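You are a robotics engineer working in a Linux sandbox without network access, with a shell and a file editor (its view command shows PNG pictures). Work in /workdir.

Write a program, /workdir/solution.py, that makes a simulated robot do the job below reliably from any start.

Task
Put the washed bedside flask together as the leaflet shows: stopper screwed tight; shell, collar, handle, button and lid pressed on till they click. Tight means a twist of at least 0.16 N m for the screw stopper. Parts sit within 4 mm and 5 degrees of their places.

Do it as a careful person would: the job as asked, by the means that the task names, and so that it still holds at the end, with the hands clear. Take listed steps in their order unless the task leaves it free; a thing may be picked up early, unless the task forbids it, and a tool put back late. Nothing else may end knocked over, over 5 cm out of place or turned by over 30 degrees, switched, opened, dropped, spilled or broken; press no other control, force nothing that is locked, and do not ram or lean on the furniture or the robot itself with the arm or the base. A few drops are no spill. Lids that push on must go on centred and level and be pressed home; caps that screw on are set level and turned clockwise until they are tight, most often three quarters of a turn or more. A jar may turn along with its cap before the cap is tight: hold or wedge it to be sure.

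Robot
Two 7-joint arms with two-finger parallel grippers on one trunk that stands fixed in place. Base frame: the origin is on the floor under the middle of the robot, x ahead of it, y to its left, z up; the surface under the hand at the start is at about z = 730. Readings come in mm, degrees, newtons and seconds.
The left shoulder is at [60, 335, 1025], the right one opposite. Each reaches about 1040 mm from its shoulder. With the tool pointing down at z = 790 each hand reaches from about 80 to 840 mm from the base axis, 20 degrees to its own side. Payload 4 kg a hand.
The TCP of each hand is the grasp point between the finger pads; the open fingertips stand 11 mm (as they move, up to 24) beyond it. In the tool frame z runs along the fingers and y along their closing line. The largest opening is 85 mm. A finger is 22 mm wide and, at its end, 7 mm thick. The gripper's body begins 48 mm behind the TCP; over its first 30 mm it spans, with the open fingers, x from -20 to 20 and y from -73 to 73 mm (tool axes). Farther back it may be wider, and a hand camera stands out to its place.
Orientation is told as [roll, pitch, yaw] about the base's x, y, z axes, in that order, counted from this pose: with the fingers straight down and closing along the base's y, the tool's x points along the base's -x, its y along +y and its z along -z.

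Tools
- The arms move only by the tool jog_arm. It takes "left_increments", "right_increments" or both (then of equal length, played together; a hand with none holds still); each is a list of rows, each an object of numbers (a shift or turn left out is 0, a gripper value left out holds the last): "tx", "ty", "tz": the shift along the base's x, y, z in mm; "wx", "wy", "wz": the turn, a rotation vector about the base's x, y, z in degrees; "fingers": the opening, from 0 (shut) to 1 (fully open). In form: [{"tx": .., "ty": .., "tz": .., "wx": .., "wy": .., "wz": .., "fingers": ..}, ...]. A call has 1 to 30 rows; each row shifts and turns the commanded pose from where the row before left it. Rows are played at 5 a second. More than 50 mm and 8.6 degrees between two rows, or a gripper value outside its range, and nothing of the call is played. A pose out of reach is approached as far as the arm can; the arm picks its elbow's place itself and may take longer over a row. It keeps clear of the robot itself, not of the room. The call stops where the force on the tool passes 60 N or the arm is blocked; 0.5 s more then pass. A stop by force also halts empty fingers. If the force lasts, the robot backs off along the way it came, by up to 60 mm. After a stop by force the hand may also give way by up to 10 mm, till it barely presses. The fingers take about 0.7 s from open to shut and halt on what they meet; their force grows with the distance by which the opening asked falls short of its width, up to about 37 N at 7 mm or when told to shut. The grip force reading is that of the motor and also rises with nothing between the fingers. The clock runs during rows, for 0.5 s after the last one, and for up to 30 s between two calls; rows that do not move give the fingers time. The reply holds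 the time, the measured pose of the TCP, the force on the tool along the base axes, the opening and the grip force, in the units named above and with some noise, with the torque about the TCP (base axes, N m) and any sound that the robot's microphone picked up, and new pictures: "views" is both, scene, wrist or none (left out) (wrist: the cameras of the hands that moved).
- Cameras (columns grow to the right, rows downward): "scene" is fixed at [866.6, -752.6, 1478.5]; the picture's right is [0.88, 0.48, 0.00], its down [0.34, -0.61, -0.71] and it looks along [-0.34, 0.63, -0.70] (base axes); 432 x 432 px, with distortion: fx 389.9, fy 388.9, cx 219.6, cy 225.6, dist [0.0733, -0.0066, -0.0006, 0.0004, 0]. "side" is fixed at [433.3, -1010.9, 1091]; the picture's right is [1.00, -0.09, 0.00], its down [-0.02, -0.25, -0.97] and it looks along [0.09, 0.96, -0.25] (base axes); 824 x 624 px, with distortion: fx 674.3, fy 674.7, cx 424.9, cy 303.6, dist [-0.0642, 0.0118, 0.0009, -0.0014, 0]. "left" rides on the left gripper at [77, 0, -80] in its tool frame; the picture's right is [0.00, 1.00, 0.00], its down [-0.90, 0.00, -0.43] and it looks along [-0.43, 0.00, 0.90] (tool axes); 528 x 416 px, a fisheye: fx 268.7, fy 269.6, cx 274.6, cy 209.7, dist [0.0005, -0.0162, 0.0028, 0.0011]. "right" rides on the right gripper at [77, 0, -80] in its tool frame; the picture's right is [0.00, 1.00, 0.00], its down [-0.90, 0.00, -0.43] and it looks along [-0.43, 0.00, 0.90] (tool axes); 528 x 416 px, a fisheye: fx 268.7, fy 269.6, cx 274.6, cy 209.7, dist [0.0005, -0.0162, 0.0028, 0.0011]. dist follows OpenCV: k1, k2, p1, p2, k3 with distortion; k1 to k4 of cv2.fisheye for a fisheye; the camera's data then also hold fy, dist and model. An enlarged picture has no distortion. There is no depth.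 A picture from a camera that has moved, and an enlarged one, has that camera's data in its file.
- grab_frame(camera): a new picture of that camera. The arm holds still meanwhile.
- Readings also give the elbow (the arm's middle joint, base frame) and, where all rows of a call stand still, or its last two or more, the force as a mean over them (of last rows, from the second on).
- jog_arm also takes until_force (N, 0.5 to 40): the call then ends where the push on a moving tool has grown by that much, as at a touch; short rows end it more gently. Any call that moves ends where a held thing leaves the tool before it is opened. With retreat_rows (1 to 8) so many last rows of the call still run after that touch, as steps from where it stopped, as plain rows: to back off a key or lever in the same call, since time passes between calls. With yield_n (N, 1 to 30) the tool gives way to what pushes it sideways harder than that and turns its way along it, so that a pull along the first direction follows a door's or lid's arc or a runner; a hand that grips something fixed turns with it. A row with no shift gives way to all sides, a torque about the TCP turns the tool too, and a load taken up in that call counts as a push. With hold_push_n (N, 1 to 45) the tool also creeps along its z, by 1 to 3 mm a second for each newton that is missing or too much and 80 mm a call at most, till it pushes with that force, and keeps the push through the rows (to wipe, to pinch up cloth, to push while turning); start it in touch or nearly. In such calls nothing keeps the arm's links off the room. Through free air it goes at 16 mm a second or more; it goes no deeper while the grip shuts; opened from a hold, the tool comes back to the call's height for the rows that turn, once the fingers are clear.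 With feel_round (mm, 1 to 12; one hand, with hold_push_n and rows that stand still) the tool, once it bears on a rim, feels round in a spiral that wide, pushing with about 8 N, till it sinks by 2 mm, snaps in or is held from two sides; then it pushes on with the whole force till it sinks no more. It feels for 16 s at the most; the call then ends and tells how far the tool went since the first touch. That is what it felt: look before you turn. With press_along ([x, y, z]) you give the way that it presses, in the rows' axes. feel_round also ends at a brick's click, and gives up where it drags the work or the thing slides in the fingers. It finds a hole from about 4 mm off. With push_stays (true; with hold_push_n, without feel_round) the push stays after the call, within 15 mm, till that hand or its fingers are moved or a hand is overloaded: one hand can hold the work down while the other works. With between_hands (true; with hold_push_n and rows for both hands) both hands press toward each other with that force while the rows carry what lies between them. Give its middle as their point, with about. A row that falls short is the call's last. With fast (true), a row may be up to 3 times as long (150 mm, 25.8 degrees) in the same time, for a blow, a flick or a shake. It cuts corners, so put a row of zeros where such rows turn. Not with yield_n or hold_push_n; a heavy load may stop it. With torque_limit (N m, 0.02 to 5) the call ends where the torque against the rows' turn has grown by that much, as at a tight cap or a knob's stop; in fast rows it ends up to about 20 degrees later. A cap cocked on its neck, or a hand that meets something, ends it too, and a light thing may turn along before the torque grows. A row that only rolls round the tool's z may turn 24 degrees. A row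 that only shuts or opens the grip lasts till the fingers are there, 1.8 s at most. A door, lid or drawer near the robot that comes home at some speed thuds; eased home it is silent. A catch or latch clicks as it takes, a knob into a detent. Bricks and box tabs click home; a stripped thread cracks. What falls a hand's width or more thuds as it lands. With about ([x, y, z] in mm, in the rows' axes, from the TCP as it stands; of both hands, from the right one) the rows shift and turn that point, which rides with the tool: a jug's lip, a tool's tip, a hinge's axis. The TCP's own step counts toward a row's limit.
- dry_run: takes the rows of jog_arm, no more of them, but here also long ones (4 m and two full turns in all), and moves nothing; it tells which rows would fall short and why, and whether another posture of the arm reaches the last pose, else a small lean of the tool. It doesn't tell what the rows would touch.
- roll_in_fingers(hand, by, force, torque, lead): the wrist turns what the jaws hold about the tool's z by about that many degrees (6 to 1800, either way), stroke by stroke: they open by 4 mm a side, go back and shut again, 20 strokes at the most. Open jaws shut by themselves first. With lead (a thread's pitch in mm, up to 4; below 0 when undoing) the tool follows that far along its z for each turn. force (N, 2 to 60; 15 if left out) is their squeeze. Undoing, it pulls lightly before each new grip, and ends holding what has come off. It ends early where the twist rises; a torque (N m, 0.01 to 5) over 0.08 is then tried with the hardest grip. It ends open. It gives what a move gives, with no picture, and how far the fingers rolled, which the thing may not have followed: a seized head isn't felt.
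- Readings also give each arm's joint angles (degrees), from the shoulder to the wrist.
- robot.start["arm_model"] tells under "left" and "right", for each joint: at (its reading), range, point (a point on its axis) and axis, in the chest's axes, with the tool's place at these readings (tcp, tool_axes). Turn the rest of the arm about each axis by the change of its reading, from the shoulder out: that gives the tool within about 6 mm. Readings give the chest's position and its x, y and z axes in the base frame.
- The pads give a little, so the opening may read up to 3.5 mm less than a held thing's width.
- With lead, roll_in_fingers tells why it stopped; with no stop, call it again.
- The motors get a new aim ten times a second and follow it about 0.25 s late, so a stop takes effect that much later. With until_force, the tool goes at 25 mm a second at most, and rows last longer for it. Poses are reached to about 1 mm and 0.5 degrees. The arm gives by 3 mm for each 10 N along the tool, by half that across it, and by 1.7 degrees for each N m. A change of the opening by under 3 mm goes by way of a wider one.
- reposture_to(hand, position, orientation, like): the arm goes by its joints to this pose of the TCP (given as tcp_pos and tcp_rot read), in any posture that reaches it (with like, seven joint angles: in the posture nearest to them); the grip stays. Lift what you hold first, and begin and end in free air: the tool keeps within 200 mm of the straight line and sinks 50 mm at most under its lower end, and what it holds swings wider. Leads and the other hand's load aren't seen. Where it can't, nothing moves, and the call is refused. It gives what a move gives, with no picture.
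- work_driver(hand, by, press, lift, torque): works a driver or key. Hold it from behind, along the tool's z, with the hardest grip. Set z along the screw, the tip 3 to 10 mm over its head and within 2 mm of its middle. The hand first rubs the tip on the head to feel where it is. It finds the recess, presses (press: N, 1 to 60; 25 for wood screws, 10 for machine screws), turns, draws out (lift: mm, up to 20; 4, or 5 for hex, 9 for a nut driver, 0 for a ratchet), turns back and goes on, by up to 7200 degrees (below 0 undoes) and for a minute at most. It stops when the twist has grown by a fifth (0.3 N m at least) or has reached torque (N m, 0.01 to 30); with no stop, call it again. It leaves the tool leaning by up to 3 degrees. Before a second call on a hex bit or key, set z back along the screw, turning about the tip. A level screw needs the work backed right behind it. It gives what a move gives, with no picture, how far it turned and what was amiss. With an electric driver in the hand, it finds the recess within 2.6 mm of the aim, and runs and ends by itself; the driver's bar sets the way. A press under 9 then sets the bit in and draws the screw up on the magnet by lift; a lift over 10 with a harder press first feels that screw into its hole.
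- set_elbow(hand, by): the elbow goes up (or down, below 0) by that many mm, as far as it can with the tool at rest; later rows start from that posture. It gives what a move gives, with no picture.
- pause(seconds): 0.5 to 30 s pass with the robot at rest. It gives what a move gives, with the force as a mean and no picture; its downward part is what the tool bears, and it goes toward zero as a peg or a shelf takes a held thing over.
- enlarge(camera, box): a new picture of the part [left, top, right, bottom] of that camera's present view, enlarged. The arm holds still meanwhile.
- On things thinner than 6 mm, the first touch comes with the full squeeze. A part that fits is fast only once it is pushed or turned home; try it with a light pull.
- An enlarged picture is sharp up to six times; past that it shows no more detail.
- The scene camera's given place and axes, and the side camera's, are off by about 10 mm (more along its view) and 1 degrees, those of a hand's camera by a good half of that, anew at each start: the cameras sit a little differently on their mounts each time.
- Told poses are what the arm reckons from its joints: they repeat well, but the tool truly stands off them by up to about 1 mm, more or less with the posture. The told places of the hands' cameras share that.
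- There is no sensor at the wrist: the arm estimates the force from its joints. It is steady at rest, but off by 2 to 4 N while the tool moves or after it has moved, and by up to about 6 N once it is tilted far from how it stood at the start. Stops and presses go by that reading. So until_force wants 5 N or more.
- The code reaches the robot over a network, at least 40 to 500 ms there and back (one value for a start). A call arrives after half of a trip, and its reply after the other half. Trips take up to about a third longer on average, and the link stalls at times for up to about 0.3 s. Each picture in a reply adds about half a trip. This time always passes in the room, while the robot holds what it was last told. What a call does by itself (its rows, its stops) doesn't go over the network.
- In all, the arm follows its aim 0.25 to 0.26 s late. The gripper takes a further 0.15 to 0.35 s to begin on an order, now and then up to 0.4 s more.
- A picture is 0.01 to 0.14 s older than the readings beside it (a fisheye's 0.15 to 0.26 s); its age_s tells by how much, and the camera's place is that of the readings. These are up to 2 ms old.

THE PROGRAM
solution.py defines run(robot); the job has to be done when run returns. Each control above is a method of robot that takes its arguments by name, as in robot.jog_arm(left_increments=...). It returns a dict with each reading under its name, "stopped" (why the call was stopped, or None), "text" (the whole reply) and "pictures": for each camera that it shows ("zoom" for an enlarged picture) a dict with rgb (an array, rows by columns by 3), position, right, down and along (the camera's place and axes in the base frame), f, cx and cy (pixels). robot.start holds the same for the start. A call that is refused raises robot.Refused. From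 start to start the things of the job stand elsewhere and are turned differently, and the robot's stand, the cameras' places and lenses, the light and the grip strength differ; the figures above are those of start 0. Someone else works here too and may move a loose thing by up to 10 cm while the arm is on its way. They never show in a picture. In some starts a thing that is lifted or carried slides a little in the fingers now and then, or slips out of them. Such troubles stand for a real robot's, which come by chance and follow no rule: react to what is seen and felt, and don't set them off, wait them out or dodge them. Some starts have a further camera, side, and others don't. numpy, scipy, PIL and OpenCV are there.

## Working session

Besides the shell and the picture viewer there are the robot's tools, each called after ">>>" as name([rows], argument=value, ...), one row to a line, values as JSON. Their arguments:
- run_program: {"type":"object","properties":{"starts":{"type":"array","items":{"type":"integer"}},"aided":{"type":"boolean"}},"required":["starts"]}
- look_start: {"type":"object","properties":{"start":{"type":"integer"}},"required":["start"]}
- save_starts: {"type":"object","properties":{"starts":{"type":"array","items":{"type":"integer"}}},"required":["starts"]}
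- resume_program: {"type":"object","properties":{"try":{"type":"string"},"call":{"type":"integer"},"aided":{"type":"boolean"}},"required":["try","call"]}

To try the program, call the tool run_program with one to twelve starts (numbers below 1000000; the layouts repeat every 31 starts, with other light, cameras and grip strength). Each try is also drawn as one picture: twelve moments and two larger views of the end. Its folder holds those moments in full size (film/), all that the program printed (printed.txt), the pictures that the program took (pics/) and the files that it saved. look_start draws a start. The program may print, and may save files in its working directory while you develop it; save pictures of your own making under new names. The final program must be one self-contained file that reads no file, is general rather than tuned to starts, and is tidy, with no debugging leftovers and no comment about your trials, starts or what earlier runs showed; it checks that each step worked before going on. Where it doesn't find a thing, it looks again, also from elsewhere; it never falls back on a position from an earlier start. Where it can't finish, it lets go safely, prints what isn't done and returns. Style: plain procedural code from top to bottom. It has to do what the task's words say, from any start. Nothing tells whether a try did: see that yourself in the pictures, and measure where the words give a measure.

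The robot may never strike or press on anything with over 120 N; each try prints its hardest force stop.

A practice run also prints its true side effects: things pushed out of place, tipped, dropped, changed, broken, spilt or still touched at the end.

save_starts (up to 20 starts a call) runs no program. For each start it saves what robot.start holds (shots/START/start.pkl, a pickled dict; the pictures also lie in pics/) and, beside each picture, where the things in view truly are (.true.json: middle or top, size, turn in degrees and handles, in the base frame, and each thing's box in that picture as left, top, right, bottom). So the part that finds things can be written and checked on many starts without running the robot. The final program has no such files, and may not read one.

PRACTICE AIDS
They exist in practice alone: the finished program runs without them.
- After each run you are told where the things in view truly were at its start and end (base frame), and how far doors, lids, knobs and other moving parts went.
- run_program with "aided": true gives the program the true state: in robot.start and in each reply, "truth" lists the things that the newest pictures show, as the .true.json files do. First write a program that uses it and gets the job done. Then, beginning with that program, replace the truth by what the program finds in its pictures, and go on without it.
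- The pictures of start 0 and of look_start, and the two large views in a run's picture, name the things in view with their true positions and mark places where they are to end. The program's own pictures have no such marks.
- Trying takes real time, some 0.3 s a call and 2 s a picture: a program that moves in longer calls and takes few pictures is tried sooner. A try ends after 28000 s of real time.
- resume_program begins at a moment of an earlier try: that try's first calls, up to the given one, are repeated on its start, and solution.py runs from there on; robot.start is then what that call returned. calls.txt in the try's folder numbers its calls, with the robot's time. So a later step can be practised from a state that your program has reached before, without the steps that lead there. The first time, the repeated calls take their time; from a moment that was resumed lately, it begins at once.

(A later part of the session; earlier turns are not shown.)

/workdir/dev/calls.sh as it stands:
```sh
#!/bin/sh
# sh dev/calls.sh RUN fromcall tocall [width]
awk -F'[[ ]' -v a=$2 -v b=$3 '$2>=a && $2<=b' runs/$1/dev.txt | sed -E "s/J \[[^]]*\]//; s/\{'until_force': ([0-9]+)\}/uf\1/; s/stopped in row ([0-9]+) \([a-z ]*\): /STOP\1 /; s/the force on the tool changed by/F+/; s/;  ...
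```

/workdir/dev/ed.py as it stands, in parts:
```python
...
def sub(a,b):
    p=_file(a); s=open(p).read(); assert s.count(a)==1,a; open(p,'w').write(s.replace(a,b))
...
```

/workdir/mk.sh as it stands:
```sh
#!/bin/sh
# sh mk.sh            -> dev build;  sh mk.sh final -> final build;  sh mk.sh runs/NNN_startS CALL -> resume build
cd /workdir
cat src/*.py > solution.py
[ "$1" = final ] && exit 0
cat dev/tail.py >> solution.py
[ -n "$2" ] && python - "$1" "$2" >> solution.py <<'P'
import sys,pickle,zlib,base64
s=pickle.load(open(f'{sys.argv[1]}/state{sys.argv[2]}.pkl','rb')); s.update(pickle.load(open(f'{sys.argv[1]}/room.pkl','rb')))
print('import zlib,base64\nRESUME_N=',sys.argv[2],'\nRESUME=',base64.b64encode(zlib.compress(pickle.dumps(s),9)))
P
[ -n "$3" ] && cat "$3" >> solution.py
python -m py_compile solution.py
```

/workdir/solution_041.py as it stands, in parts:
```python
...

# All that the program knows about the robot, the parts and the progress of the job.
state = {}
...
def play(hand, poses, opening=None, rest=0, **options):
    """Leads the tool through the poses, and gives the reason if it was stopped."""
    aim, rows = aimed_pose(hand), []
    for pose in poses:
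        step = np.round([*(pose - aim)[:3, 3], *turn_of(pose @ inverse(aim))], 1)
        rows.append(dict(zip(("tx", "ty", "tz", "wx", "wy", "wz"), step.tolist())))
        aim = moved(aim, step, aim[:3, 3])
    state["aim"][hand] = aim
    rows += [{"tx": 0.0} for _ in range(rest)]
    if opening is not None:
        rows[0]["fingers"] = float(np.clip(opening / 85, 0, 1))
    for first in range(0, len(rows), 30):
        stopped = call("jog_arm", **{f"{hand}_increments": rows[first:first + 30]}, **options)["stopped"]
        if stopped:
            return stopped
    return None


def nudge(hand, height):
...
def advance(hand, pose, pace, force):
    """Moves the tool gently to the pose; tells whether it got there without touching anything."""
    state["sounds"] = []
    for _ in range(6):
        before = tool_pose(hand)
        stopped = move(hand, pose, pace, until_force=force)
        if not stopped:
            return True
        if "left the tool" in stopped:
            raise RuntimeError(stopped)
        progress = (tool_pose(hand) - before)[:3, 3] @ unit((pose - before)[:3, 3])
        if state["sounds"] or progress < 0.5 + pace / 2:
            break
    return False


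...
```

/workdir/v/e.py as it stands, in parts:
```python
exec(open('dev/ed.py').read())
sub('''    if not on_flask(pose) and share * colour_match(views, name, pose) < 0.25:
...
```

View /workdir/v/s157.png

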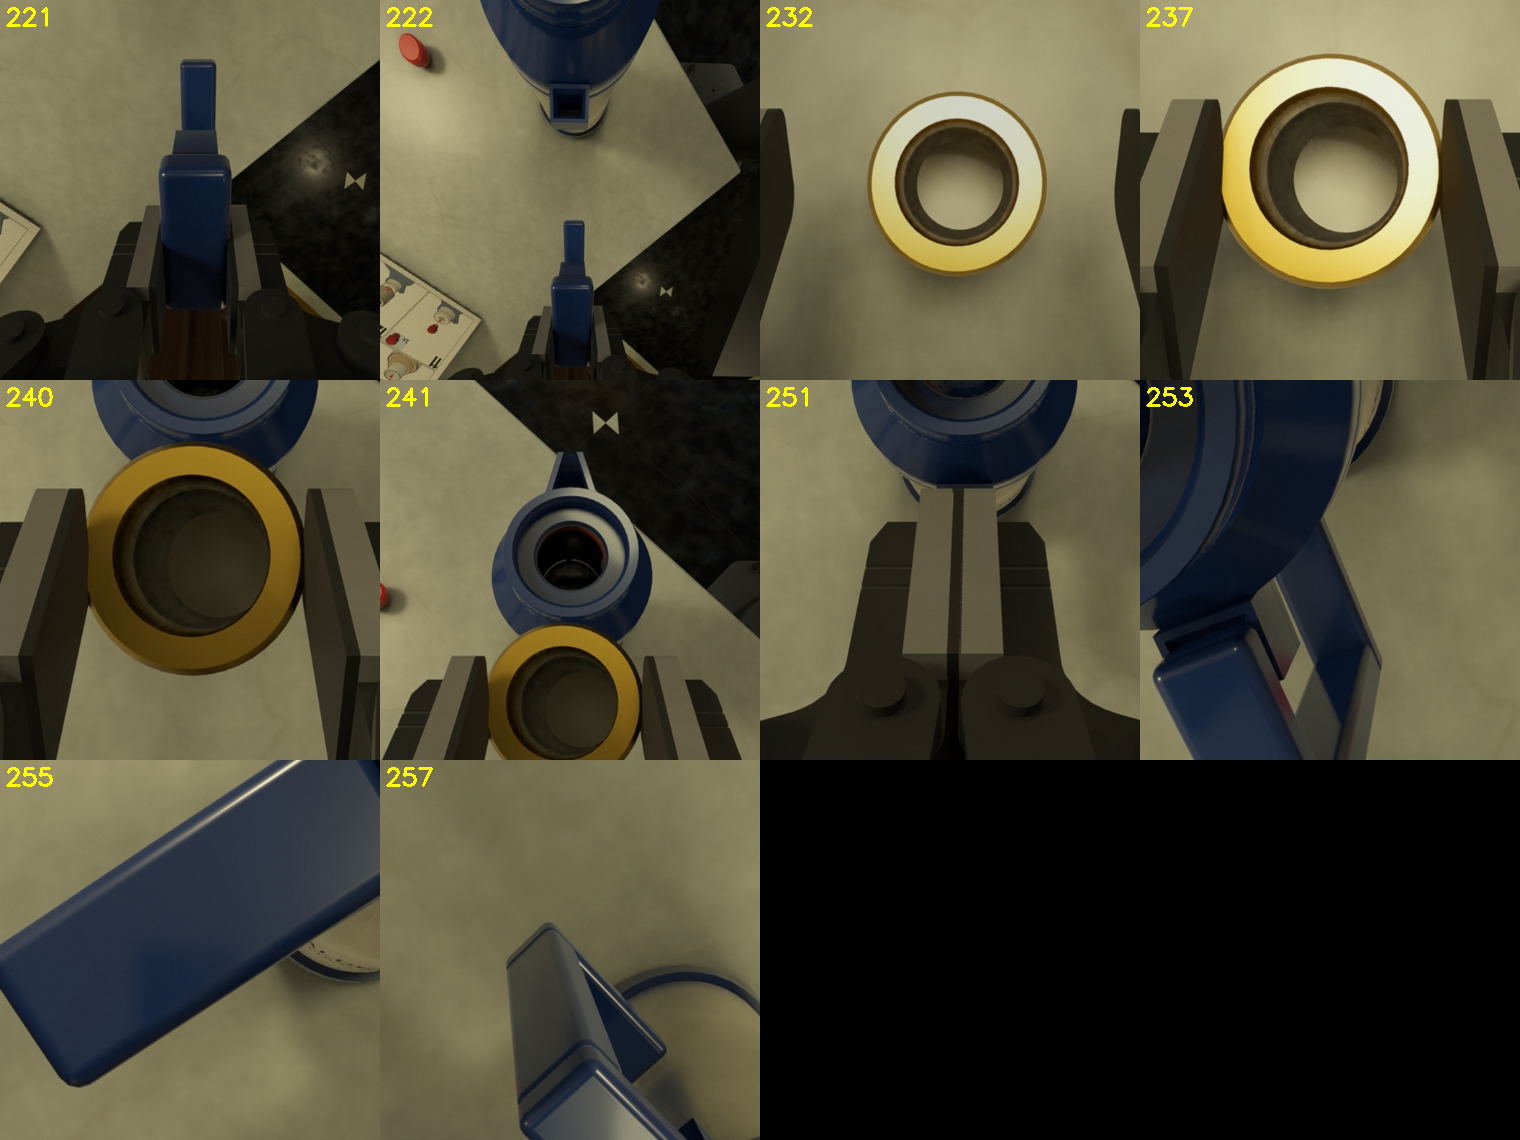

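```bash
cd /workdir; cat dev/ed.py; python - <<'P'
exec(open('dev/ed.py').read())
sub('''    """Leads the tool through the poses, and gives the reason if it was stopped."""''','''    """Leads the tool through the poses, and gives the reason if it was stopped. Losing its load is an error."""''')
sub('''**options)["stopped"]
        if stopped:
            return stopped
''','''**options)["stopped"]
        if stopped and "left the tool" in stopped and hand in state["held"]:
            raise RuntimeError("it has slipped out of the fingers")
        if stopped:
            return stopped
''')
sub('''        if "left the tool" in stopped:
            raise RuntimeError(stopped)
        progress''','''        progress''')
P
diff -r src src_041; sh mk.sh
```

```text
import re,glob
def _file(text):
    F=[f for f in glob.glob('/workdir/src/*.py') if text in open(f).read()]; assert len(F)==1,(text,F); return F[0]
def sub(a,b):
    p=_file(a); s=open(p).read(); assert s.count(a)==1,a; open(p,'w').write(s.replace(a,b))
def fn(name,new):
    p=_file('def '+name+'('); s=open(p).read(); m=re.search(r'^(@functools.cache\n)?def '+name+r'\(.*?(?=^\n\n|\Z)',s,re.S|re.M)
    open(p,'w').write(s[:m.start()]+(new.strip('\n')+'\n'+s[m.end():] if new else s[m.end()+2:]))
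diff -r src/e_motion.py src_041/e_motion.py
65c65
<     """Leads the tool through the poses, and gives the reason if it was stopped. Losing its load is an error."""
---
>     """Leads the tool through the poses, and gives the reason if it was stopped."""
77,78d76
<         if stopped and "left the tool" in stopped and hand in state["held"]:
<             raise RuntimeError("it has slipped out of the fingers")
diff -r src/h_travel.py src_041/h_travel.py
59a60,61
>         if "left the tool" in stopped:
>             raise RuntimeError(stopped)
```

>>> run_program(starts=[157,154], aided=true)

```text
start 157: the program ran to its end; ended at 1051 s after 486 calls; force stops 0; side effects: none; picture: runs/044_start157/film.png
truly, at the start (base frame, mm): flask foot middle [672.0, 104.0, 741.0], turned -106.0 degrees; rubber cushion middle [519.0, 279.0, 742.0], turned -172.0 degrees; glass liner middle [629.0, -80.0, 811.0], turned 25.0 degrees; cork spacer middle [518.0, -23.0, 740.0], turned 6.0 degrees; neck seal middle [371.0, 124.0, 737.0], turned 63.0 degrees; tea strainer middle [910.0, 0.0, 764.0], turned -152.0 degrees; steel shell middle [441.0, 186.0, 805.0], turned -126.0 degrees; spout collar middle [773.0, -36.0, 762.0], turned 36.0 degrees; flask handle middle [864.0, -158.0, 788.0], turned -18.0 degrees; screw stopper middle [609.0, -253.0, 747.0], turned 8.0 degrees; pour button middle [596.0, 14.0, 741.0], turned -85.0 degrees; steel lid middle [676.0, -184.0, 753.0], turned 26.0 degrees; leaflet middle [807.0, 282.0, 863.0], turned -41.0 degrees
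truly, at the end (base frame, mm): flask foot middle [434.0, 41.0, 741.0], turned -123.0 degrees; rubber cushion middle [434.0, 41.0, 754.0], turned 157.0 degrees; glass liner middle [433.0, 42.0, 847.0], turned 39.0 degrees; cork spacer middle [434.0, 42.0, 897.0], turned 18.0 degrees; neck seal middle [433.0, 42.0, 925.0], turned 43.0 degrees; tea strainer middle [434.0, 41.0, 922.0], turned 34.0 degrees; steel shell middle [434.0, 41.0, 817.0], turned -142.0 degrees; spout collar middle [434.0, 45.0, 914.0], turned 89.0 degrees; flask handle middle [435.0, 104.0, 865.0], turned 89.0 degrees; screw stopper middle [434.0, 41.0, 955.0], turned -143.0 degrees; pour button middle [434.0, 41.0, 973.0], turned -85.0 degrees; steel lid middle [434.0, 41.0, 970.0], turned 57.0 degrees; door lever middle [609.0, 766.0, 1021.0], turned to -0.0 degrees (shut 0.0, open 40.0)
truly, parts that move: door lever turns from 0 (shut) to 40 (open) degrees: -0 at the start, -0 to -0 on the way, -0 at the end
strainer: it has slid in the fingers
POP
turned 510.0
The flask is put together.

start 154: the program ran to its end; ended at 1300 s after 493 calls; force stops 0; side effects: vac stopper on the floor; picture: runs/044_start154/film.png
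truly, at the start (base frame, mm): flask foot middle [615.0, -27.0, 741.0], turned 65.0 degrees; rubber cushion middle [492.0, 57.0, 742.0], turned 177.0 degrees; glass liner middle [639.0, 141.0, 811.0], turned 175.0 degrees; cork spacer middle [507.0, 170.0, 740.0], turned 72.0 degrees; neck seal middle [554.0, 267.0, 737.0], turned -85.0 degrees; tea strainer middle [728.0, 75.0, 764.0], turned 111.0 degrees; steel shell middle [528.0, 415.0, 805.0], turned 145.0 degrees; spout collar middle [858.0, -30.0, 762.0], turned -53.0 degrees; flask handle middle [426.0, 80.0, 788.0], turned 30.0 degrees; screw stopper middle [693.0, -266.0, 747.0], turned 136.0 degrees; pour button middle [580.0, -162.0, 741.0], turned 134.0 degrees; steel lid middle [695.0, -122.0, 753.0], turned 144.0 degrees; leaflet middle [828.0, 289.0, 863.0], turned -38.0 degrees; room light switch rocker middle [803.0, 520.0, 1243.0], turned to 7.0 degrees (shut -7.0, open 7.0)
truly, at the end (base frame, mm): flask foot middle [587.0, -20.0, 741.0], turned 77.0 degrees; rubber cushion middle [588.0, -20.0, 754.0], turned 161.0 degrees; glass liner middle [588.0, -19.0, 847.0], turned 114.0 degrees; cork spacer middle [587.0, -19.0, 897.0], turned 65.0 degrees; neck seal middle [588.0, -20.0, 925.0], turned -117.0 degrees; tea strainer middle [587.0, -20.0, 922.0], turned 97.0 degrees; steel shell middle [587.0, -20.0, 817.0], turned 100.0 degrees; spout collar middle [588.0, -16.0, 914.0], turned 72.0 degrees; flask handle middle [607.0, 40.0, 865.0], turned 71.0 degrees; screw stopper middle [460.0, -418.0, 17.0], turned 150.0 degrees; pour button middle [580.0, -162.0, 741.0], turned 134.0 degrees; steel lid middle [695.0, -122.0, 753.0], turned 144.0 degrees; door lever middle [573.0, 801.0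, 1021.0], turned to -0.0 degrees (shut 0.0, open 40.0); room light switch rocker middle [803.0, 520.0, 1243.0], turned to 7.0 degrees (shut -7.0, open 7.0)
truly, parts that move: room light switch rocker turns from -7 (shut) to 7 (open) degrees: 7 at the start, 7 to 7 on the way, 7 at the end; door lever turns from 0 (shut) to 40 (open) degrees: -0 at the start, -0 to -0 on the way, -0 at the end
foot: it has slipped out of the fingers
seal: it has slid in the fingers
collar: it has slipped out of the fingers
collar: it has slid in the fingers
stopper: it has slipped out of the fingers
stopper: neither hand can get at it
stopper: the stopper is nowhere to be seen
stopper: the stopper is nowhere to be seen
stopper: the stopper is nowhere to be seen
Not done: find the stopper, install the stopper, fasten the stopper, install the button, i
```

```bash
cd /workdir; grep -n "=====\|TROUBLE\|heard" runs/044_start157/dev.txt | cut -c1-200 | sed -n 8,30p; echo; grep -n "=====\|TROUBLE\|heard\|INSPECT" runs/044_start154/dev.txt | cut -c1-170 | head -50
```

```text
136:[109 250s] ===== seal
153:[125 277s] ===== collar
171:[142 322s] ===== fasten collar
187:[157 356s]     jog r 1  [435.2, 33.9, 862.6] [0.0, -75.1, 94.8] F [1.0, -1.8, -11.5] Tz 0.31 op 69.9 22.3 J [ -2  59 -16 113 -87  61 -10] heard: snap
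195:[164 367s] ===== handle
211:[179 408s] ===== handle
228:[196 440s]     jog l 1  [434.4, 116.9, 924.9] [0.2, -0.2, 89.9] F [0.0, 0.8, 2.8] Tz -0.09 op 18.0 22.4 J [ 22  24 -10 100   5  57  56] heard: snap
232:[199 445s] ===== strainer
246:[213 478s]     jog l 30 {'until_force': 6} [434.7, 54.6, 1022.3] [-0.4, 39.9, 90.0] F [-1.0, 0.0, 0.6] Tz -0.1 op 0.0 17.6 J [-15  20 -34 106 -36  51  95] heard: pop stopped in row 5 (left hand): 
247:[214 480s]     jog l 2  [432.6, 53.1, 1037.2] [-0.4, 39.8, 90.0] F [-0.2, 0.4, -1.1] Tz -0.1 op 0.0 17.0 J [-15  18 -34 104 -36  53  93] heard: thud
252:[218 484s] TROUBLE strainer: it has slid in the fingers
253:[218 484s] ===== search strainer
266:[236 537s] ===== refasten
267:[236 537s] TROUBLE POP
277:[245 563s]     jog r 1  [434.2, 34.0, 857.8] [0.1, -75.1, 95.0] F [0.3, -2.6, 0.1] Tz 0.32 op 70.5 22.9 J [  4  58  -8 113 -89  68  -9] heard: snap
283:[250 572s] ===== strainer
299:[265 614s] ===== search strainer
306:[273 634s] ===== strainer
323:[289 685s] ===== search strainer
329:[296 702s] ===== strainer
347:[313 739s] ===== stopper
365:[330 772s] ===== fasten stopper
456:[419 926s] TROUBLE turned 510.0

45:[25 48s] ===== foot
53:[32 90s] TROUBLE foot: it has slipped out of the fingers
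54:[32 90s] ===== search foot
59:[39 102s] INSPECT foot 0.49 [585.3 -20.  733.8] axis [-0.3  0.1 -1. ] [0.24, 0.12, 0.13, 0.12, 0.13, 0.32, 0.72, 0.49, 0.12] err [-0.7 -0.  -8.2] dyaw 0.0 tilt 0 z [73
68:[52 142s] INSPECT foot 0.79 [586.1 -20.2 741.5] axis [0. 0. 1.] [0.79, 0.18, 0.14, 0.17, 0.13, 0.38] err [ 0.1 -0.2 -0.5] dyaw -0.0 tilt 0 z [730.0, 753.0]
69:[52 142s] ===== foot
71:[52 142s] ===== cushion
89:[69 171s] ===== shell
108:[88 207s]     jog l 1  [587.2, -19.8, 878.2] [0.0, -0.1, -119.8] F [-1.6, -0.1, 5.5] Tz 0.0 op 71.3 44.4 J [ 37  52   8  56  -7  73 -90] heard: snap
112:[91 211s] ===== liner
131:[109 253s] ===== spacer
148:[125 284s] ===== seal
157:[133 301s] TROUBLE seal: it has slid in the fingers
164:[139 315s] ===== seal
181:[155 340s] ===== collar
191:[164 373s] TROUBLE collar: it has slipped out of the fingers
192:[164 373s] ===== search collar
196:[170 384s] INSPECT collar 0.25 [ 789.2 -111.6  761.8] axis [0. 0. 1.] [0.25, 0.15, 0.13, 0.19, 0.15, 0.16, 0.16, 0.17, 0.17, 0.17, 0.7, 0.18, 0.21] err [-3.8 -1.8 -0.
205:[183 453s] INSPECT collar 0.61 [ 792.9 -109.8  761.8] axis [0. 0. 1.] [0.61, 0.14, 0.18, 0.17, 0.19, 0.17, 0.18, 0.2, 0.17, 0.22] err [ 0.  -0.2 -0.2] dyaw -0.2 tilt 
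206:[183 453s] ===== collar
215:[191 495s] TROUBLE collar: it has slid in the fingers
222:[197 509s] ===== collar
237:[212 548s]     jog r 3  [586.3, -21.8, 953.1] [0.0, 20.3, -119.7] F [0.6, 0.4, 3.7] Tz 0.13 op 70.5 0.0 J [ 14  35 -17  80  -2  49  34] heard: snap
239:[213 550s] ===== handle
257:[231 583s]     jog l 1  [611.0, 52.1, 924.8] [-0.1, -0.1, 71.1] F [-0.4, 0.0, 3.4] Tz -0.18 op 18.1 44.8 J [24 48 -6 56  5 76 80] heard: snap
261:[234 587s] ===== strainer
279:[251 620s] ===== stopper
287:[259 639s]     jog r 17  [625.7, -141.5, 926.2] [0.2, 0.4, -117.4] F [1.4, 3.1, 5.2] Tz -0.05 op 0.0 35.4 J [ 13  45 -11  62   8  73  39] heard: thud, thud stopped in
288:[259 639s] TROUBLE stopper: it has slipped out of the fingers
289:[259 639s] ===== search stopper
293:[265 650s] INSPECT stopper 0.09 [ 620.1 -154.6  747. ] axis [0. 0. 1.] [0.09, 0.12, 0.1, 0.11, 0.12, 0.07] err [160.1 263.4 730. ] dyaw -0.0 tilt 180 z [0.0, 34.0]
301:[277 687s] INSPECT stopper 0.49 [580.9 -25.5 749.1] axis [0.4 0.2 0.9] [0.32, 0.33, 0.27, 0.38, 0.28, 0.33, 0.63, 0.55, 0.29] err [120.9 392.5 732.1] dyaw -0.0 tilt 1
306:[284 709s] INSPECT stopper 0.06 [ 576.9 -344.8  750.8] axis [-0.6  0.8  0. ] [0.07, 0.09, 0.08, 0.09, 0.11, 0.07] err [116.9  73.2 733.8] dyaw -0.0 tilt 180 z [0.0, 3
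327:[316 808s] INSPECT stopper 0.18 [885.4 151.4 752.2] axis [0.7 0.7 0.1] [0.19, 0.19, 0.23, 0.22, 0.27, 0.2, 0.25, 0.19, 0.26] err [425.4 569.4 735.2] dyaw -0.0 tilt 18
331:[322 823s] INSPECT stopper 0.15 [798.5 224.  747. ] axis [0. 0. 1.] [0.15, 0.19, 0.16, 0.19, 0.21, 0.16] err [338.5 642.  730. ] dyaw -0.0 tilt 180 z [0.0, 34.0]
336:[329 836s] INSPECT stopper 0.18 [893.8 154.8 750.2] axis [-0.3 -0.9  0. ] [0.24, 0.21, 0.24, 0.27, 0.28, 0.21, 0.28, 0.2, 0.24] err [433.8 572.8 733.2] dyaw 0.0 tilt 
337:[329 836s] ===== stopper
339:[329 836s] TROUBLE stopper: neither hand can get at it
340:[329 836s] ===== search stopper
345:[336 862s] INSPECT stopper 0.23 [589.7 -14.2 961.5] axis [0. 0. 1.] [0.23] err [129.7 403.8 944.5] dyaw -0.0 tilt 180 z [0.0, 34.0]
354:[349 900s] INSPECT stopper 0.16 [ 565.1 -254.6  746.1] axis [ 0.7  0.7 -0.1] [0.17, 0.14, 0.16, 0.21, 0.27, 0.13, 0.26, 0.16, 0.35] err [105.1 163.4 729.1] dyaw 0.0 t
360:[357 923s] INSPECT stopper 0.07 [595.3  94.1 747. ] axis [0. 0. 1.] [0.07, 0.05, 0.06, 0.07, 0.05, 0.08] err [135.3 512.1 730. ] dyaw -0.0 tilt 180 z [0.0, 34.0]
365:[364 940s] INSPECT stopper 0.16 [ 570.8 -260.6  748. ] axis [ 0.7  0.7 -0.1] [0.13, 0.14, 0.17, 0.15, 0.27, 0.13, 0.18, 0.17, 0.34] err [110.8 157.4 731. ] dyaw 0.0 t
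384:[394 1038s] INSPECT stopper 0.07 [902.6 150.9 749. ] axis [0.4 0.9 0. ] [0.17, 0.22, 0.19, 0.21, 0.24, 0.19, 0.25, 0.27, 0.26] err [442.6 568.9 732. ] dyaw -0.0 tilt 
388:[400 1052s] INSPECT stopper 0.16 [892.6 144.6 755. ] axis [0.7 0.7 0.1] [0.22, 0.21, 0.22, 0.22, 0.29, 0.22, 0.25, 0.18, 0.27] err [432.6 562.6 738. ] dyaw -0.0 tilt 
392:[406 1065s] INSPECT stopper 0.18 [798.3 223.8 747. ] axis [0. 0. 1.] [0.18, 0.22, 0.16, 0.17, 0.19, 0.16] err [338.3 641.8 730. ] dyaw -0.0 tilt 180 z [0.0, 34.0]
393:[406 1065s] TROUBLE stopper: the stopper is nowhere to be seen
394:[406 1065s] ===== search stopper
413:[436 1152s] INSPECT stopper 0.13 [893.3 154.8 752.6] axis [-0.3 -1.   0. ] [0.21, 0.22, 0.24, 0.23, 0.25, 0.19, 0.26, 0.22, 0.23] err [433.3 572.8 735.6] dyaw 0.0 til
418:[443 1166s] INSPECT stopper 0.19 [798.7 223.9 747. ] axis [0. 0. 1.] [0.19, 0.21, 0.23, 0.19, 0.21, 0.16] err [338.7 641.9 730. ] dyaw -0.0 tilt 180 z [0.0, 34.0]
```

```bash
cd /workdir; sh dev/calls.sh 044_start157 199 313 190 | grep -v FITS; echo; sh dev/calls.sh 044_start154 251 260 230
```

```text
[199 445s] jog l 6 [433.4,116.5,971.0] [0.2,-0.2,89.9] F [-0.5,0.9,-0.9] Tz -0.18 op 30.0 0.1 
[199 445s] ===== strainer
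[199 445s] PLAN strainer 2.1 left tilt 40.0 goal [434. 41.8 888.3] -60.0
[200 450s] jog l 19 [901.7,4.8,846.4] [-0.3,40.0,149.6] F [-0.2,1.1,0.6] Tz -0.02 op 54.0 0.0 
[201 450s] SIGHT strainer ok 0.94 [909.3 -0.1 730. ] moved [-1.2 -0.1 0. ] err [-0.7 -0.1 -0.2] dyaw 0.0 tilt 0 z [730.0,798.0]
[202 452s] jog l 3 [900.7,4.5,830.2] [-0.3,40.0,150.1] F [1.0,1.5,-0.3] Tz -0.27 op 54.0 0.1 
[203 453s] jog l 4 uf10 [900.0,5.2,814.0] [-0.3,40.0,150.2] F [-0.3,0.8,1.3] Tz 0.01 op 54.0 0.1 
[204 455s] jog l 3 [900.3,5.3,815.2] [-0.4,40.1,150.0] F [-0.6,1.3,3.1] Tz -0.03 op 36.9 23.3 
[206 467s] jog l 28 [433.7,120.7,1056.2] [-0.1,40.2,90.3] F [0.2,-1.0,0.1] Tz 0.0 op 36.0 23.1 
[207 469s] set l 0 {'by': 24.872060493653407} [433.7,120.5,1056.3] [-0.1,40.2,90.3] F [0.6,-1.1,0.1] Tz -0.14 op 36.0 22.2 
[208 469s] GRIP strainer firm 0.92 [0.91,0.9,0.91,0.9,0.84] d [ 0.2 -0.5 0.2] 0.0 err [ 2.3 0.5 -0.1] dyaw 0.0 tilt 5 z [968.0,1041.0]
[209 469s] SIGHT collar ok 0.87 [433.8 41.8 882. ] moved [-0.3 0.1 0. ] err [-0.2 0.3 -0.2] dyaw -0.3 tilt 0 z [882.0,946.0]
[210 472s] jog l 4 [433.4,53.3,1056.0] [-0.4,39.8,89.9] F [-0.7,0.9,-0.6] Tz 0.03 op 36.0 22.6 
[211 474s] jog l 3 [433.0,54.3,1036.8] [-0.4,39.9,90.0] F [-0.7,0.7,0.1] Tz 0.1 op 36.0 22.9 
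[212 477s] jog l 30 uf6 [434.0,53.8,1022.7] [-0.4,39.8,90.0] F [0.4,0.5,-0.2] Tz 0.05 op 36.0 22.5 STOP13 F+ as much as was asked
[213 478s] jog l 30 uf6 [434.7,54.6,1022.3] [-0.4,39.9,90.0] F [-1.0,0.0,0.6] Tz -0.1 op 0.0 17.6 heard: pop STOP5 F+ as much as was asked
[214 480s] jog l 2 [432.6,53.1,1037.2] [-0.4,39.8,90.0] F [-0.2,0.4,-1.1] Tz -0.1 op 0.0 17.0 heard: thud
[215 481s] jog l 2 [432.8,54.0,1056.1] [-0.4,39.8,90.0] F [0.4,0.4,0.5] Tz -0.24 op 0.0 17.3 
[216 483s] jog l 7 [433.7,120.9,1056.9] [0.0,40.2,90.3] F [-1.3,0.9,-0.4] Tz -0.01 op 0.0 17.9 
[217 484s] jog l 5 [433.2,121.5,1057.2] [0.0,40.2,90.3] F [1.6,1.6,0.3] Tz 0.06 op 0.0 17.2 
[218 484s] GRIP strainer SLID 0.92 [0.28,0.28,0.22,0.22] d [-0. 0. 0.] 0.0 err [-236.3 38.5 258.8] dyaw -0.0 tilt 85 z [719.0,776.0]
[218 484s] TROUBLE strainer: it has slid in the fingers
[218 484s] ===== search strainer
[219 488s] jog l 11 [417.1,119.2,982.8] [-4.9,0.9,68.6] F [-0.4,-0.5,1.0] Tz 0.08 op 84.9 0.1 
[221 493s] jog l 16 [389.2,136.8,904.9] [-0.1,20.1,148.8] F [0.0,0.3,0.1] Tz -0.02 op 84.9 0.1 
[223 497s] jog l 16 [417.2,119.6,982.8] [4.8,1.2,-131.1] F [-1.3,0.9,0.5] Tz -0.05 op 85.2 0.1 
[224 497s] INSPECT strainer 0.05 [454.3 91.6 744.7] axis [-0.5 -0.9 0.2] [0.04,0.02,0.1,0.03,0.15,0.08] err [-215.7 20.6 -2.3] dyaw 0.0 tilt 85 z [719.0,776.0]
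[225 502s] jog l 6 [411.1,123.2,1036.3] [4.9,0.8,-131.1] F [0.0,0.5,0.4] Tz 0.1 op 84.9 0.0 
[227 506s] jog l 15 [411.3,123.2,1036.0] [0.0,5.1,148.9] F [-1.7,0.7,-0.6] Tz 0.12 op 84.9 0.0 
[229 510s] jog l 15 [410.6,123.7,1036.3] [-5.0,0.8,68.7] F [-1.0,0.7,-1.2] Tz -0.04 op 85.2 0.1 
[231 529s] jog l 12 [656.7,75.8,896.8] [-4.9,0.6,76.3] F [-1.0,0.7,1.3] Tz 0.01 op 85.2 0.0 
[233 533s] jog l 15 [656.8,76.3,896.6] [0.1,5.0,156.7] F [0.3,0.4,-0.3] Tz -0.05 op 85.2 0.1 
[235 537s] jog l 14 [657.3,75.9,897.2] [4.9,1.0,-123.6] F [-0.7,-0.2,-0.1] Tz -0.01 op 85.2 0.0 
[236 537s] INSPECT strainer 0.70 [670.3 71. 747.1] axis [1. 0.1 0.1] [0.17,0.68,0.27,0.7,0.28,0.2] err [0.3 0. 0.1] dyaw -0.0 tilt 85 z [719.0,776.0]
[236 537s] ===== refasten
[236 537s] TROUBLE POP
[236 537s] FASTEN collar 0.0 ('left','right')
[237 544s] jog l 17 [433.5,41.8,997.6] [0.3,0.0,141.8] F [0.9,-1.0,-0.8] Tz -0.01 op 45.9 0.2 
[238 553s] jog r 30 [439.5,-33.8,878.3] [0.1,-75.0,94.5] F [0.2,-1.4,-3.2] Tz 0.56 op 84.9 0.0 
[239 553s] SIGHT collar ok 0.67 [432.9 42.9 882. ] moved [-0.8 1.1 0. ] err [-1.1 0.4 -1.2] dyaw -0.2 tilt 0 z [883.0,947.0]
[240 556s] jog r 4 [437.4,-8.6,870.8] [0.0,-74.9,94.6] F [-0.6,-2.3,-2.9] Tz 0.22 op 84.9 0.0 
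[241 559s] jog r 12 uf8 [433.5,34.7,859.0] [-0.1,-74.9,95.3] F [-0.2,-1.4,-2.9] Tz 0.34 op 84.9 0.2 
[242 561s] jog r 3 [433.8,34.4,859.0] [-0.1,-74.9,95.2] F [-0.5,-2.3,-2.5] Tz 0.18 op 70.5 22.8 
[243 561s] SIGHT collar ok 0.57 [431.7 43.5 882. ] moved [-1.2 0.6 0. ] err [-1.3 1. -1.2] dyaw 0.0 tilt 0 z [883.0,948.0]
[244 563s] jog r 1 [433.8,34.4,858.8] [-0.1,-74.9,95.3] F [-0.9,-2.2,0.1] Tz 0.09 op 70.5 22.8 
[245 563s] jog r 1 [434.2,34.0,857.8] [0.1,-75.1,95.0] F [0.3,-2.6,0.1] Tz 0.32 op 70.5 22.9 heard: snap
[246 564s] jog r 1 [434.1,34.1,857.8] [-0.1,-75.0,95.2] F [0.9,-2.1,-0.7] Tz 0.42 op 70.5 22.8 
[247 566s] jog r 3 [433.6,34.0,857.3] [-0.1,-75.0,95.2] F [0.1,-1.5,-3.3] Tz 0.32 op 85.2 0.2 
[248 568s] jog r 5 [439.0,-32.9,876.9] [-0.4,-74.9,95.2] F [-0.5,-1.8,-2.9] Tz 0.18 op 85.2 0.0 
[249 572s] jog r 20 [449.8,-450.7,1060.3] [-0.2,0.1,77.9] F [-1.2,-1.1,-0.2] Tz 0.06 op 85.2 0.1 
[250 572s] SIGHT collar ok 0.80 [433.1 41.8 882. ] moved [ 1.4 -1.7 0. ] err [-0.9 0.3 -0.2] dyaw 0.3 tilt 0 z [882.0,946.0]
[250 572s] ===== strainer
[250 572s] PLAN strainer 4.7 left tilt 85.0 goal [522.4 -78.3 734.4] -135.0
[251 586s] jog l 12 [694.0,73.2,816.9] [0.0,0.1,-173.7] F [-0.2,0.4,-1.2] Tz -0.02 op 54.0 0.1 
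[252 586s] SIGHT strainer ok 0.87 [636.8 67.3 743.9] moved [ 0. -0.2 0. ] err [ 0.3 -0.2 0.1] dyaw -0.0 tilt 85 z [719.0,776.0]
[253 588s] jog l 3 [694.2,73.2,800.4] [0.0,0.1,-173.8] F [0.2,1.4,-0.4] Tz -0.12 op 54.0 0.0 
[254 590s] jog l 8 uf10 [693.8,73.5,762.8] [0.0,0.1,-173.8] F [-0.7,2.4,-0.8] Tz 0.06 op 54.0 0.0 
[255 593s] jog l 3 [693.9,73.4,763.3] [0.0,0.1,-174.1] F [-0.3,1.9,-1.0] Tz -0.01 op 37.2 22.4 
[257 600s] jog l 28 [518.1,-83.5,824.7] [-0.1,65.0,44.8] F [0.2,-1.2,-1.6] Tz -0.1 op 37.2 22.6 
[258 602s] set l 0 {'by': 41.25224454933323} [518.2,-83.5,824.9] [-0.2,65.0,44.7] F [-1.3,-0.4,-0.6] Tz 0.02 op 37.2 23.3 
[259 602s] GRIP strainer firm 0.88 [0.88,0.92,0.89,0.92,0.85] d [-0. -0.1 -0.2] -0.0 err [-0.1 0.5 0.6] dyaw -0.0 tilt 20 z [756.0,837.0]
[260 604s] jog l 3 [517.7,-83.5,810.2] [-0.1,65.0,44.8] F [0.6,0.7,-0.4] Tz 0.07 op 37.2 22.7 
[261 608s] jog l 14 uf6 [518.1,-83.7,794.5] [-0.1,65.1,44.8] F [-1.1,-0.5,1.0] Tz 0.01 op 37.2 22.9 STOP14 F+ as much as was asked
[262 609s] jog l 4 uf6 [518.0,-83.9,794.3] [-0.1,65.1,44.8] F [0.0,-0.3,0.1] Tz 0.01 op 37.2 22.8 STOP4 F+ as much as was asked
[263 611s] jog l 3 [518.0,-83.8,794.3] [-0.1,65.1,45.3] F [-0.3,-0.2,0.0] Tz 0.09 op 49.2 0.1 
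[264 612s] jog l 2 [531.4,-70.2,802.8] [-0.1,65.0,45.4] F [0.4,-1.1,-1.9] Tz -0.34 op 49.2 0.2 
[265 614s] jog l 6 [531.4,-70.5,849.2] [-0.1,65.1,45.3] F [-0.8,2.1,-1.9] Tz 0.22 op 49.2 0.0 
[265 614s] ===== search strainer
[266 620s] jog l 22 [449.9,449.9,1060.3] [0.2,0.1,78.9] F [-1.5,0.5,-0.4] Tz -0.07 op 49.2 0.1 
[267 624s] jog r 15 [502.9,-92.5,913.2] [-4.9,0.8,128.7] F [0.2,-0.8,-0.5] Tz -0.06 op 85.2 0.0 
[269 628s] jog r 14 [502.5,-93.3,912.6] [-0.1,5.0,-151.3] F [-0.1,-0.9,-0.9] Tz 0.01 op 85.2 0.0 
[271 632s] jog r 15 [502.5,-92.9,912.7] [4.8,1.2,-71.4] F [0.0,-1.3,-0.5] Tz 0.11 op 85.2 0.0 
[272 634s] set r 0 {'by': 21.653470751986106} [502.5,-92.7,913.0] [4.8,1.2,-71.4] F [-0.2,-1.3,-1.3] Tz -0.06 op 85.2 0.0 
[273 634s] INSPECT strainer 0.61 [ 497.1 -102.1 748.4] axis [-0.7 -0.7 0.1] [0.14,0.35,0.25,0.61,0.26,0.24] err [ 0.1 -0.1 1.4] dyaw -0.0 tilt 85 z [720.0,775.0]
[273 634s] ===== strainer
[273 634s] PLAN strainer 2.9 left tilt 55.0 goal [514.3 -86.5 730. ] -135.0
[274 653s] jog r 15 [449.8,-450.0,1060.2] [0.1,0.2,-116.2] F [0.8,-1.0,-0.5] Tz -0.24 op 85.2 0.1 
[275 661s] jog l 25 [474.2,-123.1,820.8] [-0.4,-29.7,42.0] F [-0.8,0.2,-1.2] Tz -0.07 op 53.1 0.0 
[276 661s] SIGHT strainer ok 0.62 [520.8 -79.9 745.2] moved [-1.4 -0.2 0. ] err [-1.2 -0.4 1.4] dyaw -0.0 tilt 85 z [720.0,775.0]
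[277 662s] jog l 3 [472.7,-123.1,804.2] [-0.1,-29.7,42.0] F [-0.5,0.0,-0.6] Tz -0.12 op 53.1 0.2 
[278 665s] jog l 9 uf10 [472.3,-122.8,762.8] [-0.1,-29.7,42.0] F [0.1,1.2,0.5] Tz 0.16 op 53.1 0.1 
[279 667s] jog l 3 [472.3,-122.8,763.1] [-0.2,-29.7,42.0] F [-0.1,1.0,0.9] Tz 0.11 op 37.5 22.9 
[281 672s] jog l 16 [522.7,-78.0,825.4] [1.2,54.9,46.0] F [0.1,-1.2,-1.0] Tz -0.06 op 37.5 23.5 
[282 674s] set l 0 {'by': 39.47337246864481} [522.8,-78.1,825.7] [1.2,54.9,46.0] F [-1.1,-1.3,-2.7] Tz -0.03 op 37.5 23.1 
[283 674s] GRIP strainer firm 0.87 [0.92,0.92,0.92,0.92,0.52] d [ 0.4 -0.1 0.6] 0.0 err [0.9 0.2 2.8] dyaw -0.0 tilt 1 z [757.0,826.0]
[284 676s] jog l 3 [523.2,-78.0,811.7] [1.2,54.9,46.0] F [0.7,-0.5,-2.2] Tz -0.05 op 37.5 22.8 
[285 679s] jog l 15 uf6 [524.1,-77.8,798.4] [1.1,54.9,45.9] F [-1.2,-0.3,1.4] Tz 0.19 op 37.5 23.0 STOP13 F+ as much as was asked
[286 680s] jog l 6 uf6 [524.1,-77.7,798.4] [1.2,54.9,45.9] F [-1.8,0.2,1.0] Tz 0.17 op 37.5 23.4 STOP5 F+ as much as was asked
[287 682s] jog l 3 [524.0,-77.7,798.4] [1.2,54.9,46.5] F [-0.9,-0.3,0.0] Tz 0.06 op 49.5 0.1 
[288 683s] jog l 3 [536.0,-65.9,810.4] [1.2,54.9,46.5] F [-0.6,-0.7,-2.0] Tz -0.16 op 49.5 0.1 
[289 685s] jog l 5 [536.2,-66.0,845.3] [1.2,54.9,46.4] F [0.1,-0.4,-1.6] Tz -0.15 op 49.5 0.1 
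[289 685s] ===== search strainer
[290 690s] jog l 20 [450.1,449.8,1059.8] [-0.1,0.0,80.8] F [-0.5,0.3,-0.3] Tz 0.0 op 49.5 0.1 
[291 694s] jog r 15 [503.2,-92.7,913.0] [5.0,1.1,-71.3] F [1.2,-0.8,-0.5] Tz 0.19 op 85.2 0.1 
[293 698s] jog r 15 [502.5,-92.7,912.9] [0.1,4.9,-151.4] F [0.4,-1.5,-0.1] Tz 0.03 op 85.2 0.1 
[295 702s] jog r 14 [502.8,-92.6,913.4] [-4.8,1.0,128.7] F [-0.1,-1.7,-0.1] Tz 0.11 op 85.2 0.1 
[296 702s] INSPECT strainer 0.62 [514.2 -87.2 763.8] axis [0. 0. 1.] [0.62,0.26,0.2,0.24,0.22,0.3] err [ 0.2 -0.2 -0.2] dyaw -0.0 tilt 0 z [730.0,798.0]
[296 702s] ===== strainer
[296 702s] PLAN strainer 0.0 right tilt 0.0 goal [433.1 41.8 888.3] 15.0
[297 708s] jog r 6 [513.9,-87.4,845.8] [0.0,0.2,134.8] F [0.7,-2.1,-0.7] Tz 0.02 op 53.1 0.1 
[298 708s] SIGHT strainer ok 0.86 [513.8 -86.7 730. ] moved [-0.4 0.5 0. ] err [-0.2 0.3 -0.2] dyaw -0.0 tilt 0 z [730.0,798.0]
[299 710s] jog r 3 [513.9,-86.6,828.2] [0.0,0.2,135.3] F [-0.1,-0.9,0.4] Tz -0.09 op 53.1 0.0 
[300 712s] jog r 4 uf10 [513.3,-87.0,812.4] [0.0,0.2,135.3] F [0.2,-2.0,-0.3] Tz 0.05 op 53.1 0.0 
[301 714s] jog r 3 [513.5,-86.8,812.6] [0.0,0.2,134.8] F [0.6,-1.2,-0.1] Tz -0.22 op 37.2 22.7 
[303 721s] jog r 17 [397.5,62.4,1054.8] [-0.1,0.2,150.0] F [-0.5,-0.8,-1.4] Tz -0.08 op 37.2 22.7 
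[304 721s] GRIP strainer firm 0.85 [0.93,0.93,0.93,0.93,0.94] d [0.6 0.3 0. ] 0.0 err [-0.5 -0.2 -0. ] dyaw -0.0 tilt 0 z [972.0,1040.0]
[305 721s] SIGHT collar ok 0.79 [433.6 41. 882. ] moved [ 0.5 -0.8 0. ] err [-0.4 -0.5 -0.2] dyaw 0.2 tilt 0 z [882.0,946.0]
[306 724s] jog r 3 [433.9,41.7,1054.3] [-0.1,0.2,150.0] F [-0.1,-0.8,-0.4] Tz 0.05 op 37.2 22.0 
[307 725s] jog r 4 [433.5,41.5,1034.2] [-0.1,0.2,150.0] F [-0.4,-1.5,-1.3] Tz -0.11 op 37.2 23.4 
[308 732s] jog r 30 uf6 [433.5,42.3,990.1] [-0.1,0.2,150.0] F [-0.6,-1.3,0.0] Tz 0.04 op 37.2 22.8 
[309 734s] jog r 11 uf6 [433.8,41.9,974.0] [-0.1,0.2,149.5] F [1.1,-1.6,-1.5] Tz -0.02 op 37.2 23.3 
[310 736s] jog r 3 uf6 [433.8,42.1,971.5] [-0.1,0.2,149.5] F [-0.2,-0.9,-0.6] Tz -0.01 op 37.2 23.2 
[311 737s] jog r 3 [433.8,42.1,971.5] [-0.1,0.2,149.5] F [0.0,-1.5,-0.4] Tz 0.03 op 49.5 0.0 
[312 739s] jog r 5 [433.7,42.1,1003.9] [-0.1,0.2,149.5] F [-0.1,-1.2,0.0] Tz 0.06 op 49.5 0.1 
[313 739s] SIGHT strainer ok 0.94 [434. 41.7 888.3] moved [0.3 0.7 0. ] err [-0. -0.3 0.1] dyaw -0.0 tilt 0 z [888.0,956.0]
[313 739s] ===== stopper
[313 739s] PLAN stopper 0.1 right tilt 0.0 goal [433.6 41. 944.5] 30.0

[251 620s] SIGHT strainer ok 0.91 [587.2 -18.9 888.3] moved [ 0.3 -0. 0. ] err [0.2 1.1 0.1] dyaw -0.0 tilt 0 z [888.0,956.0]
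[251 620s] ===== stopper
[251 620s] PLAN stopper 0.2 right tilt 0.0 goal [586.9 -18.9 944.5] 30.0
[252 625s] jog l 19 [450.0,450.4,1059.7] [0.0,0.2,167.5] F [0.0,-0.4,1.0] Tz 0.08 op 50.0 0.2 
[253 628s] jog r 13 [692.9,-265.4,810.1] [0.1,-0.4,-135.1] F [2.2,1.3,2.7] Tz -0.11 op 62.4 0.1 
[254 628s] SIGHT stopper ok 0.88 [ 692.4 -266.7 730. ] moved [-0.4 -0.9 0. ] err [-0.6 -0.7 0. ] dyaw -0.0 tilt 0 z [730.0,764.0]
[255 630s] jog r 3 [692.5,-266.8,793.3] [-0.1,0.0,-135.1] F [0.8,0.1,1.0] Tz 0.04 op 62.4 0.0 
[256 632s] jog r 6 uf10 [692.3,-267.2,765.6] [-0.1,0.0,-135.1] F [1.1,0.3,2.4] Tz 0.01 op 62.4 0.0 
[257 634s] jog r 3 [692.3,-267.2,765.9] [-0.1,0.0,-135.1] F [-0.3,0.4,1.9] Tz 0.02 op 45.6 44.1 
[259 639s] jog r 17 [625.7,-141.5,926.2] [0.2,0.4,-117.4] F [1.4,3.1,5.2] Tz -0.05 op 0.0 35.4 heard: thud,thud STOP11 the held thing left the tool
[259 639s] TROUBLE stopper: it has slipped out of the fingers
[259 639s] ===== search stopper
[260 642s] jog r 11 [578.2,-161.6,884.2] [19.7,3.6,-80.9] F [1.4,1.9,2.7] Tz -0.06 op 85.3 0.0 
```

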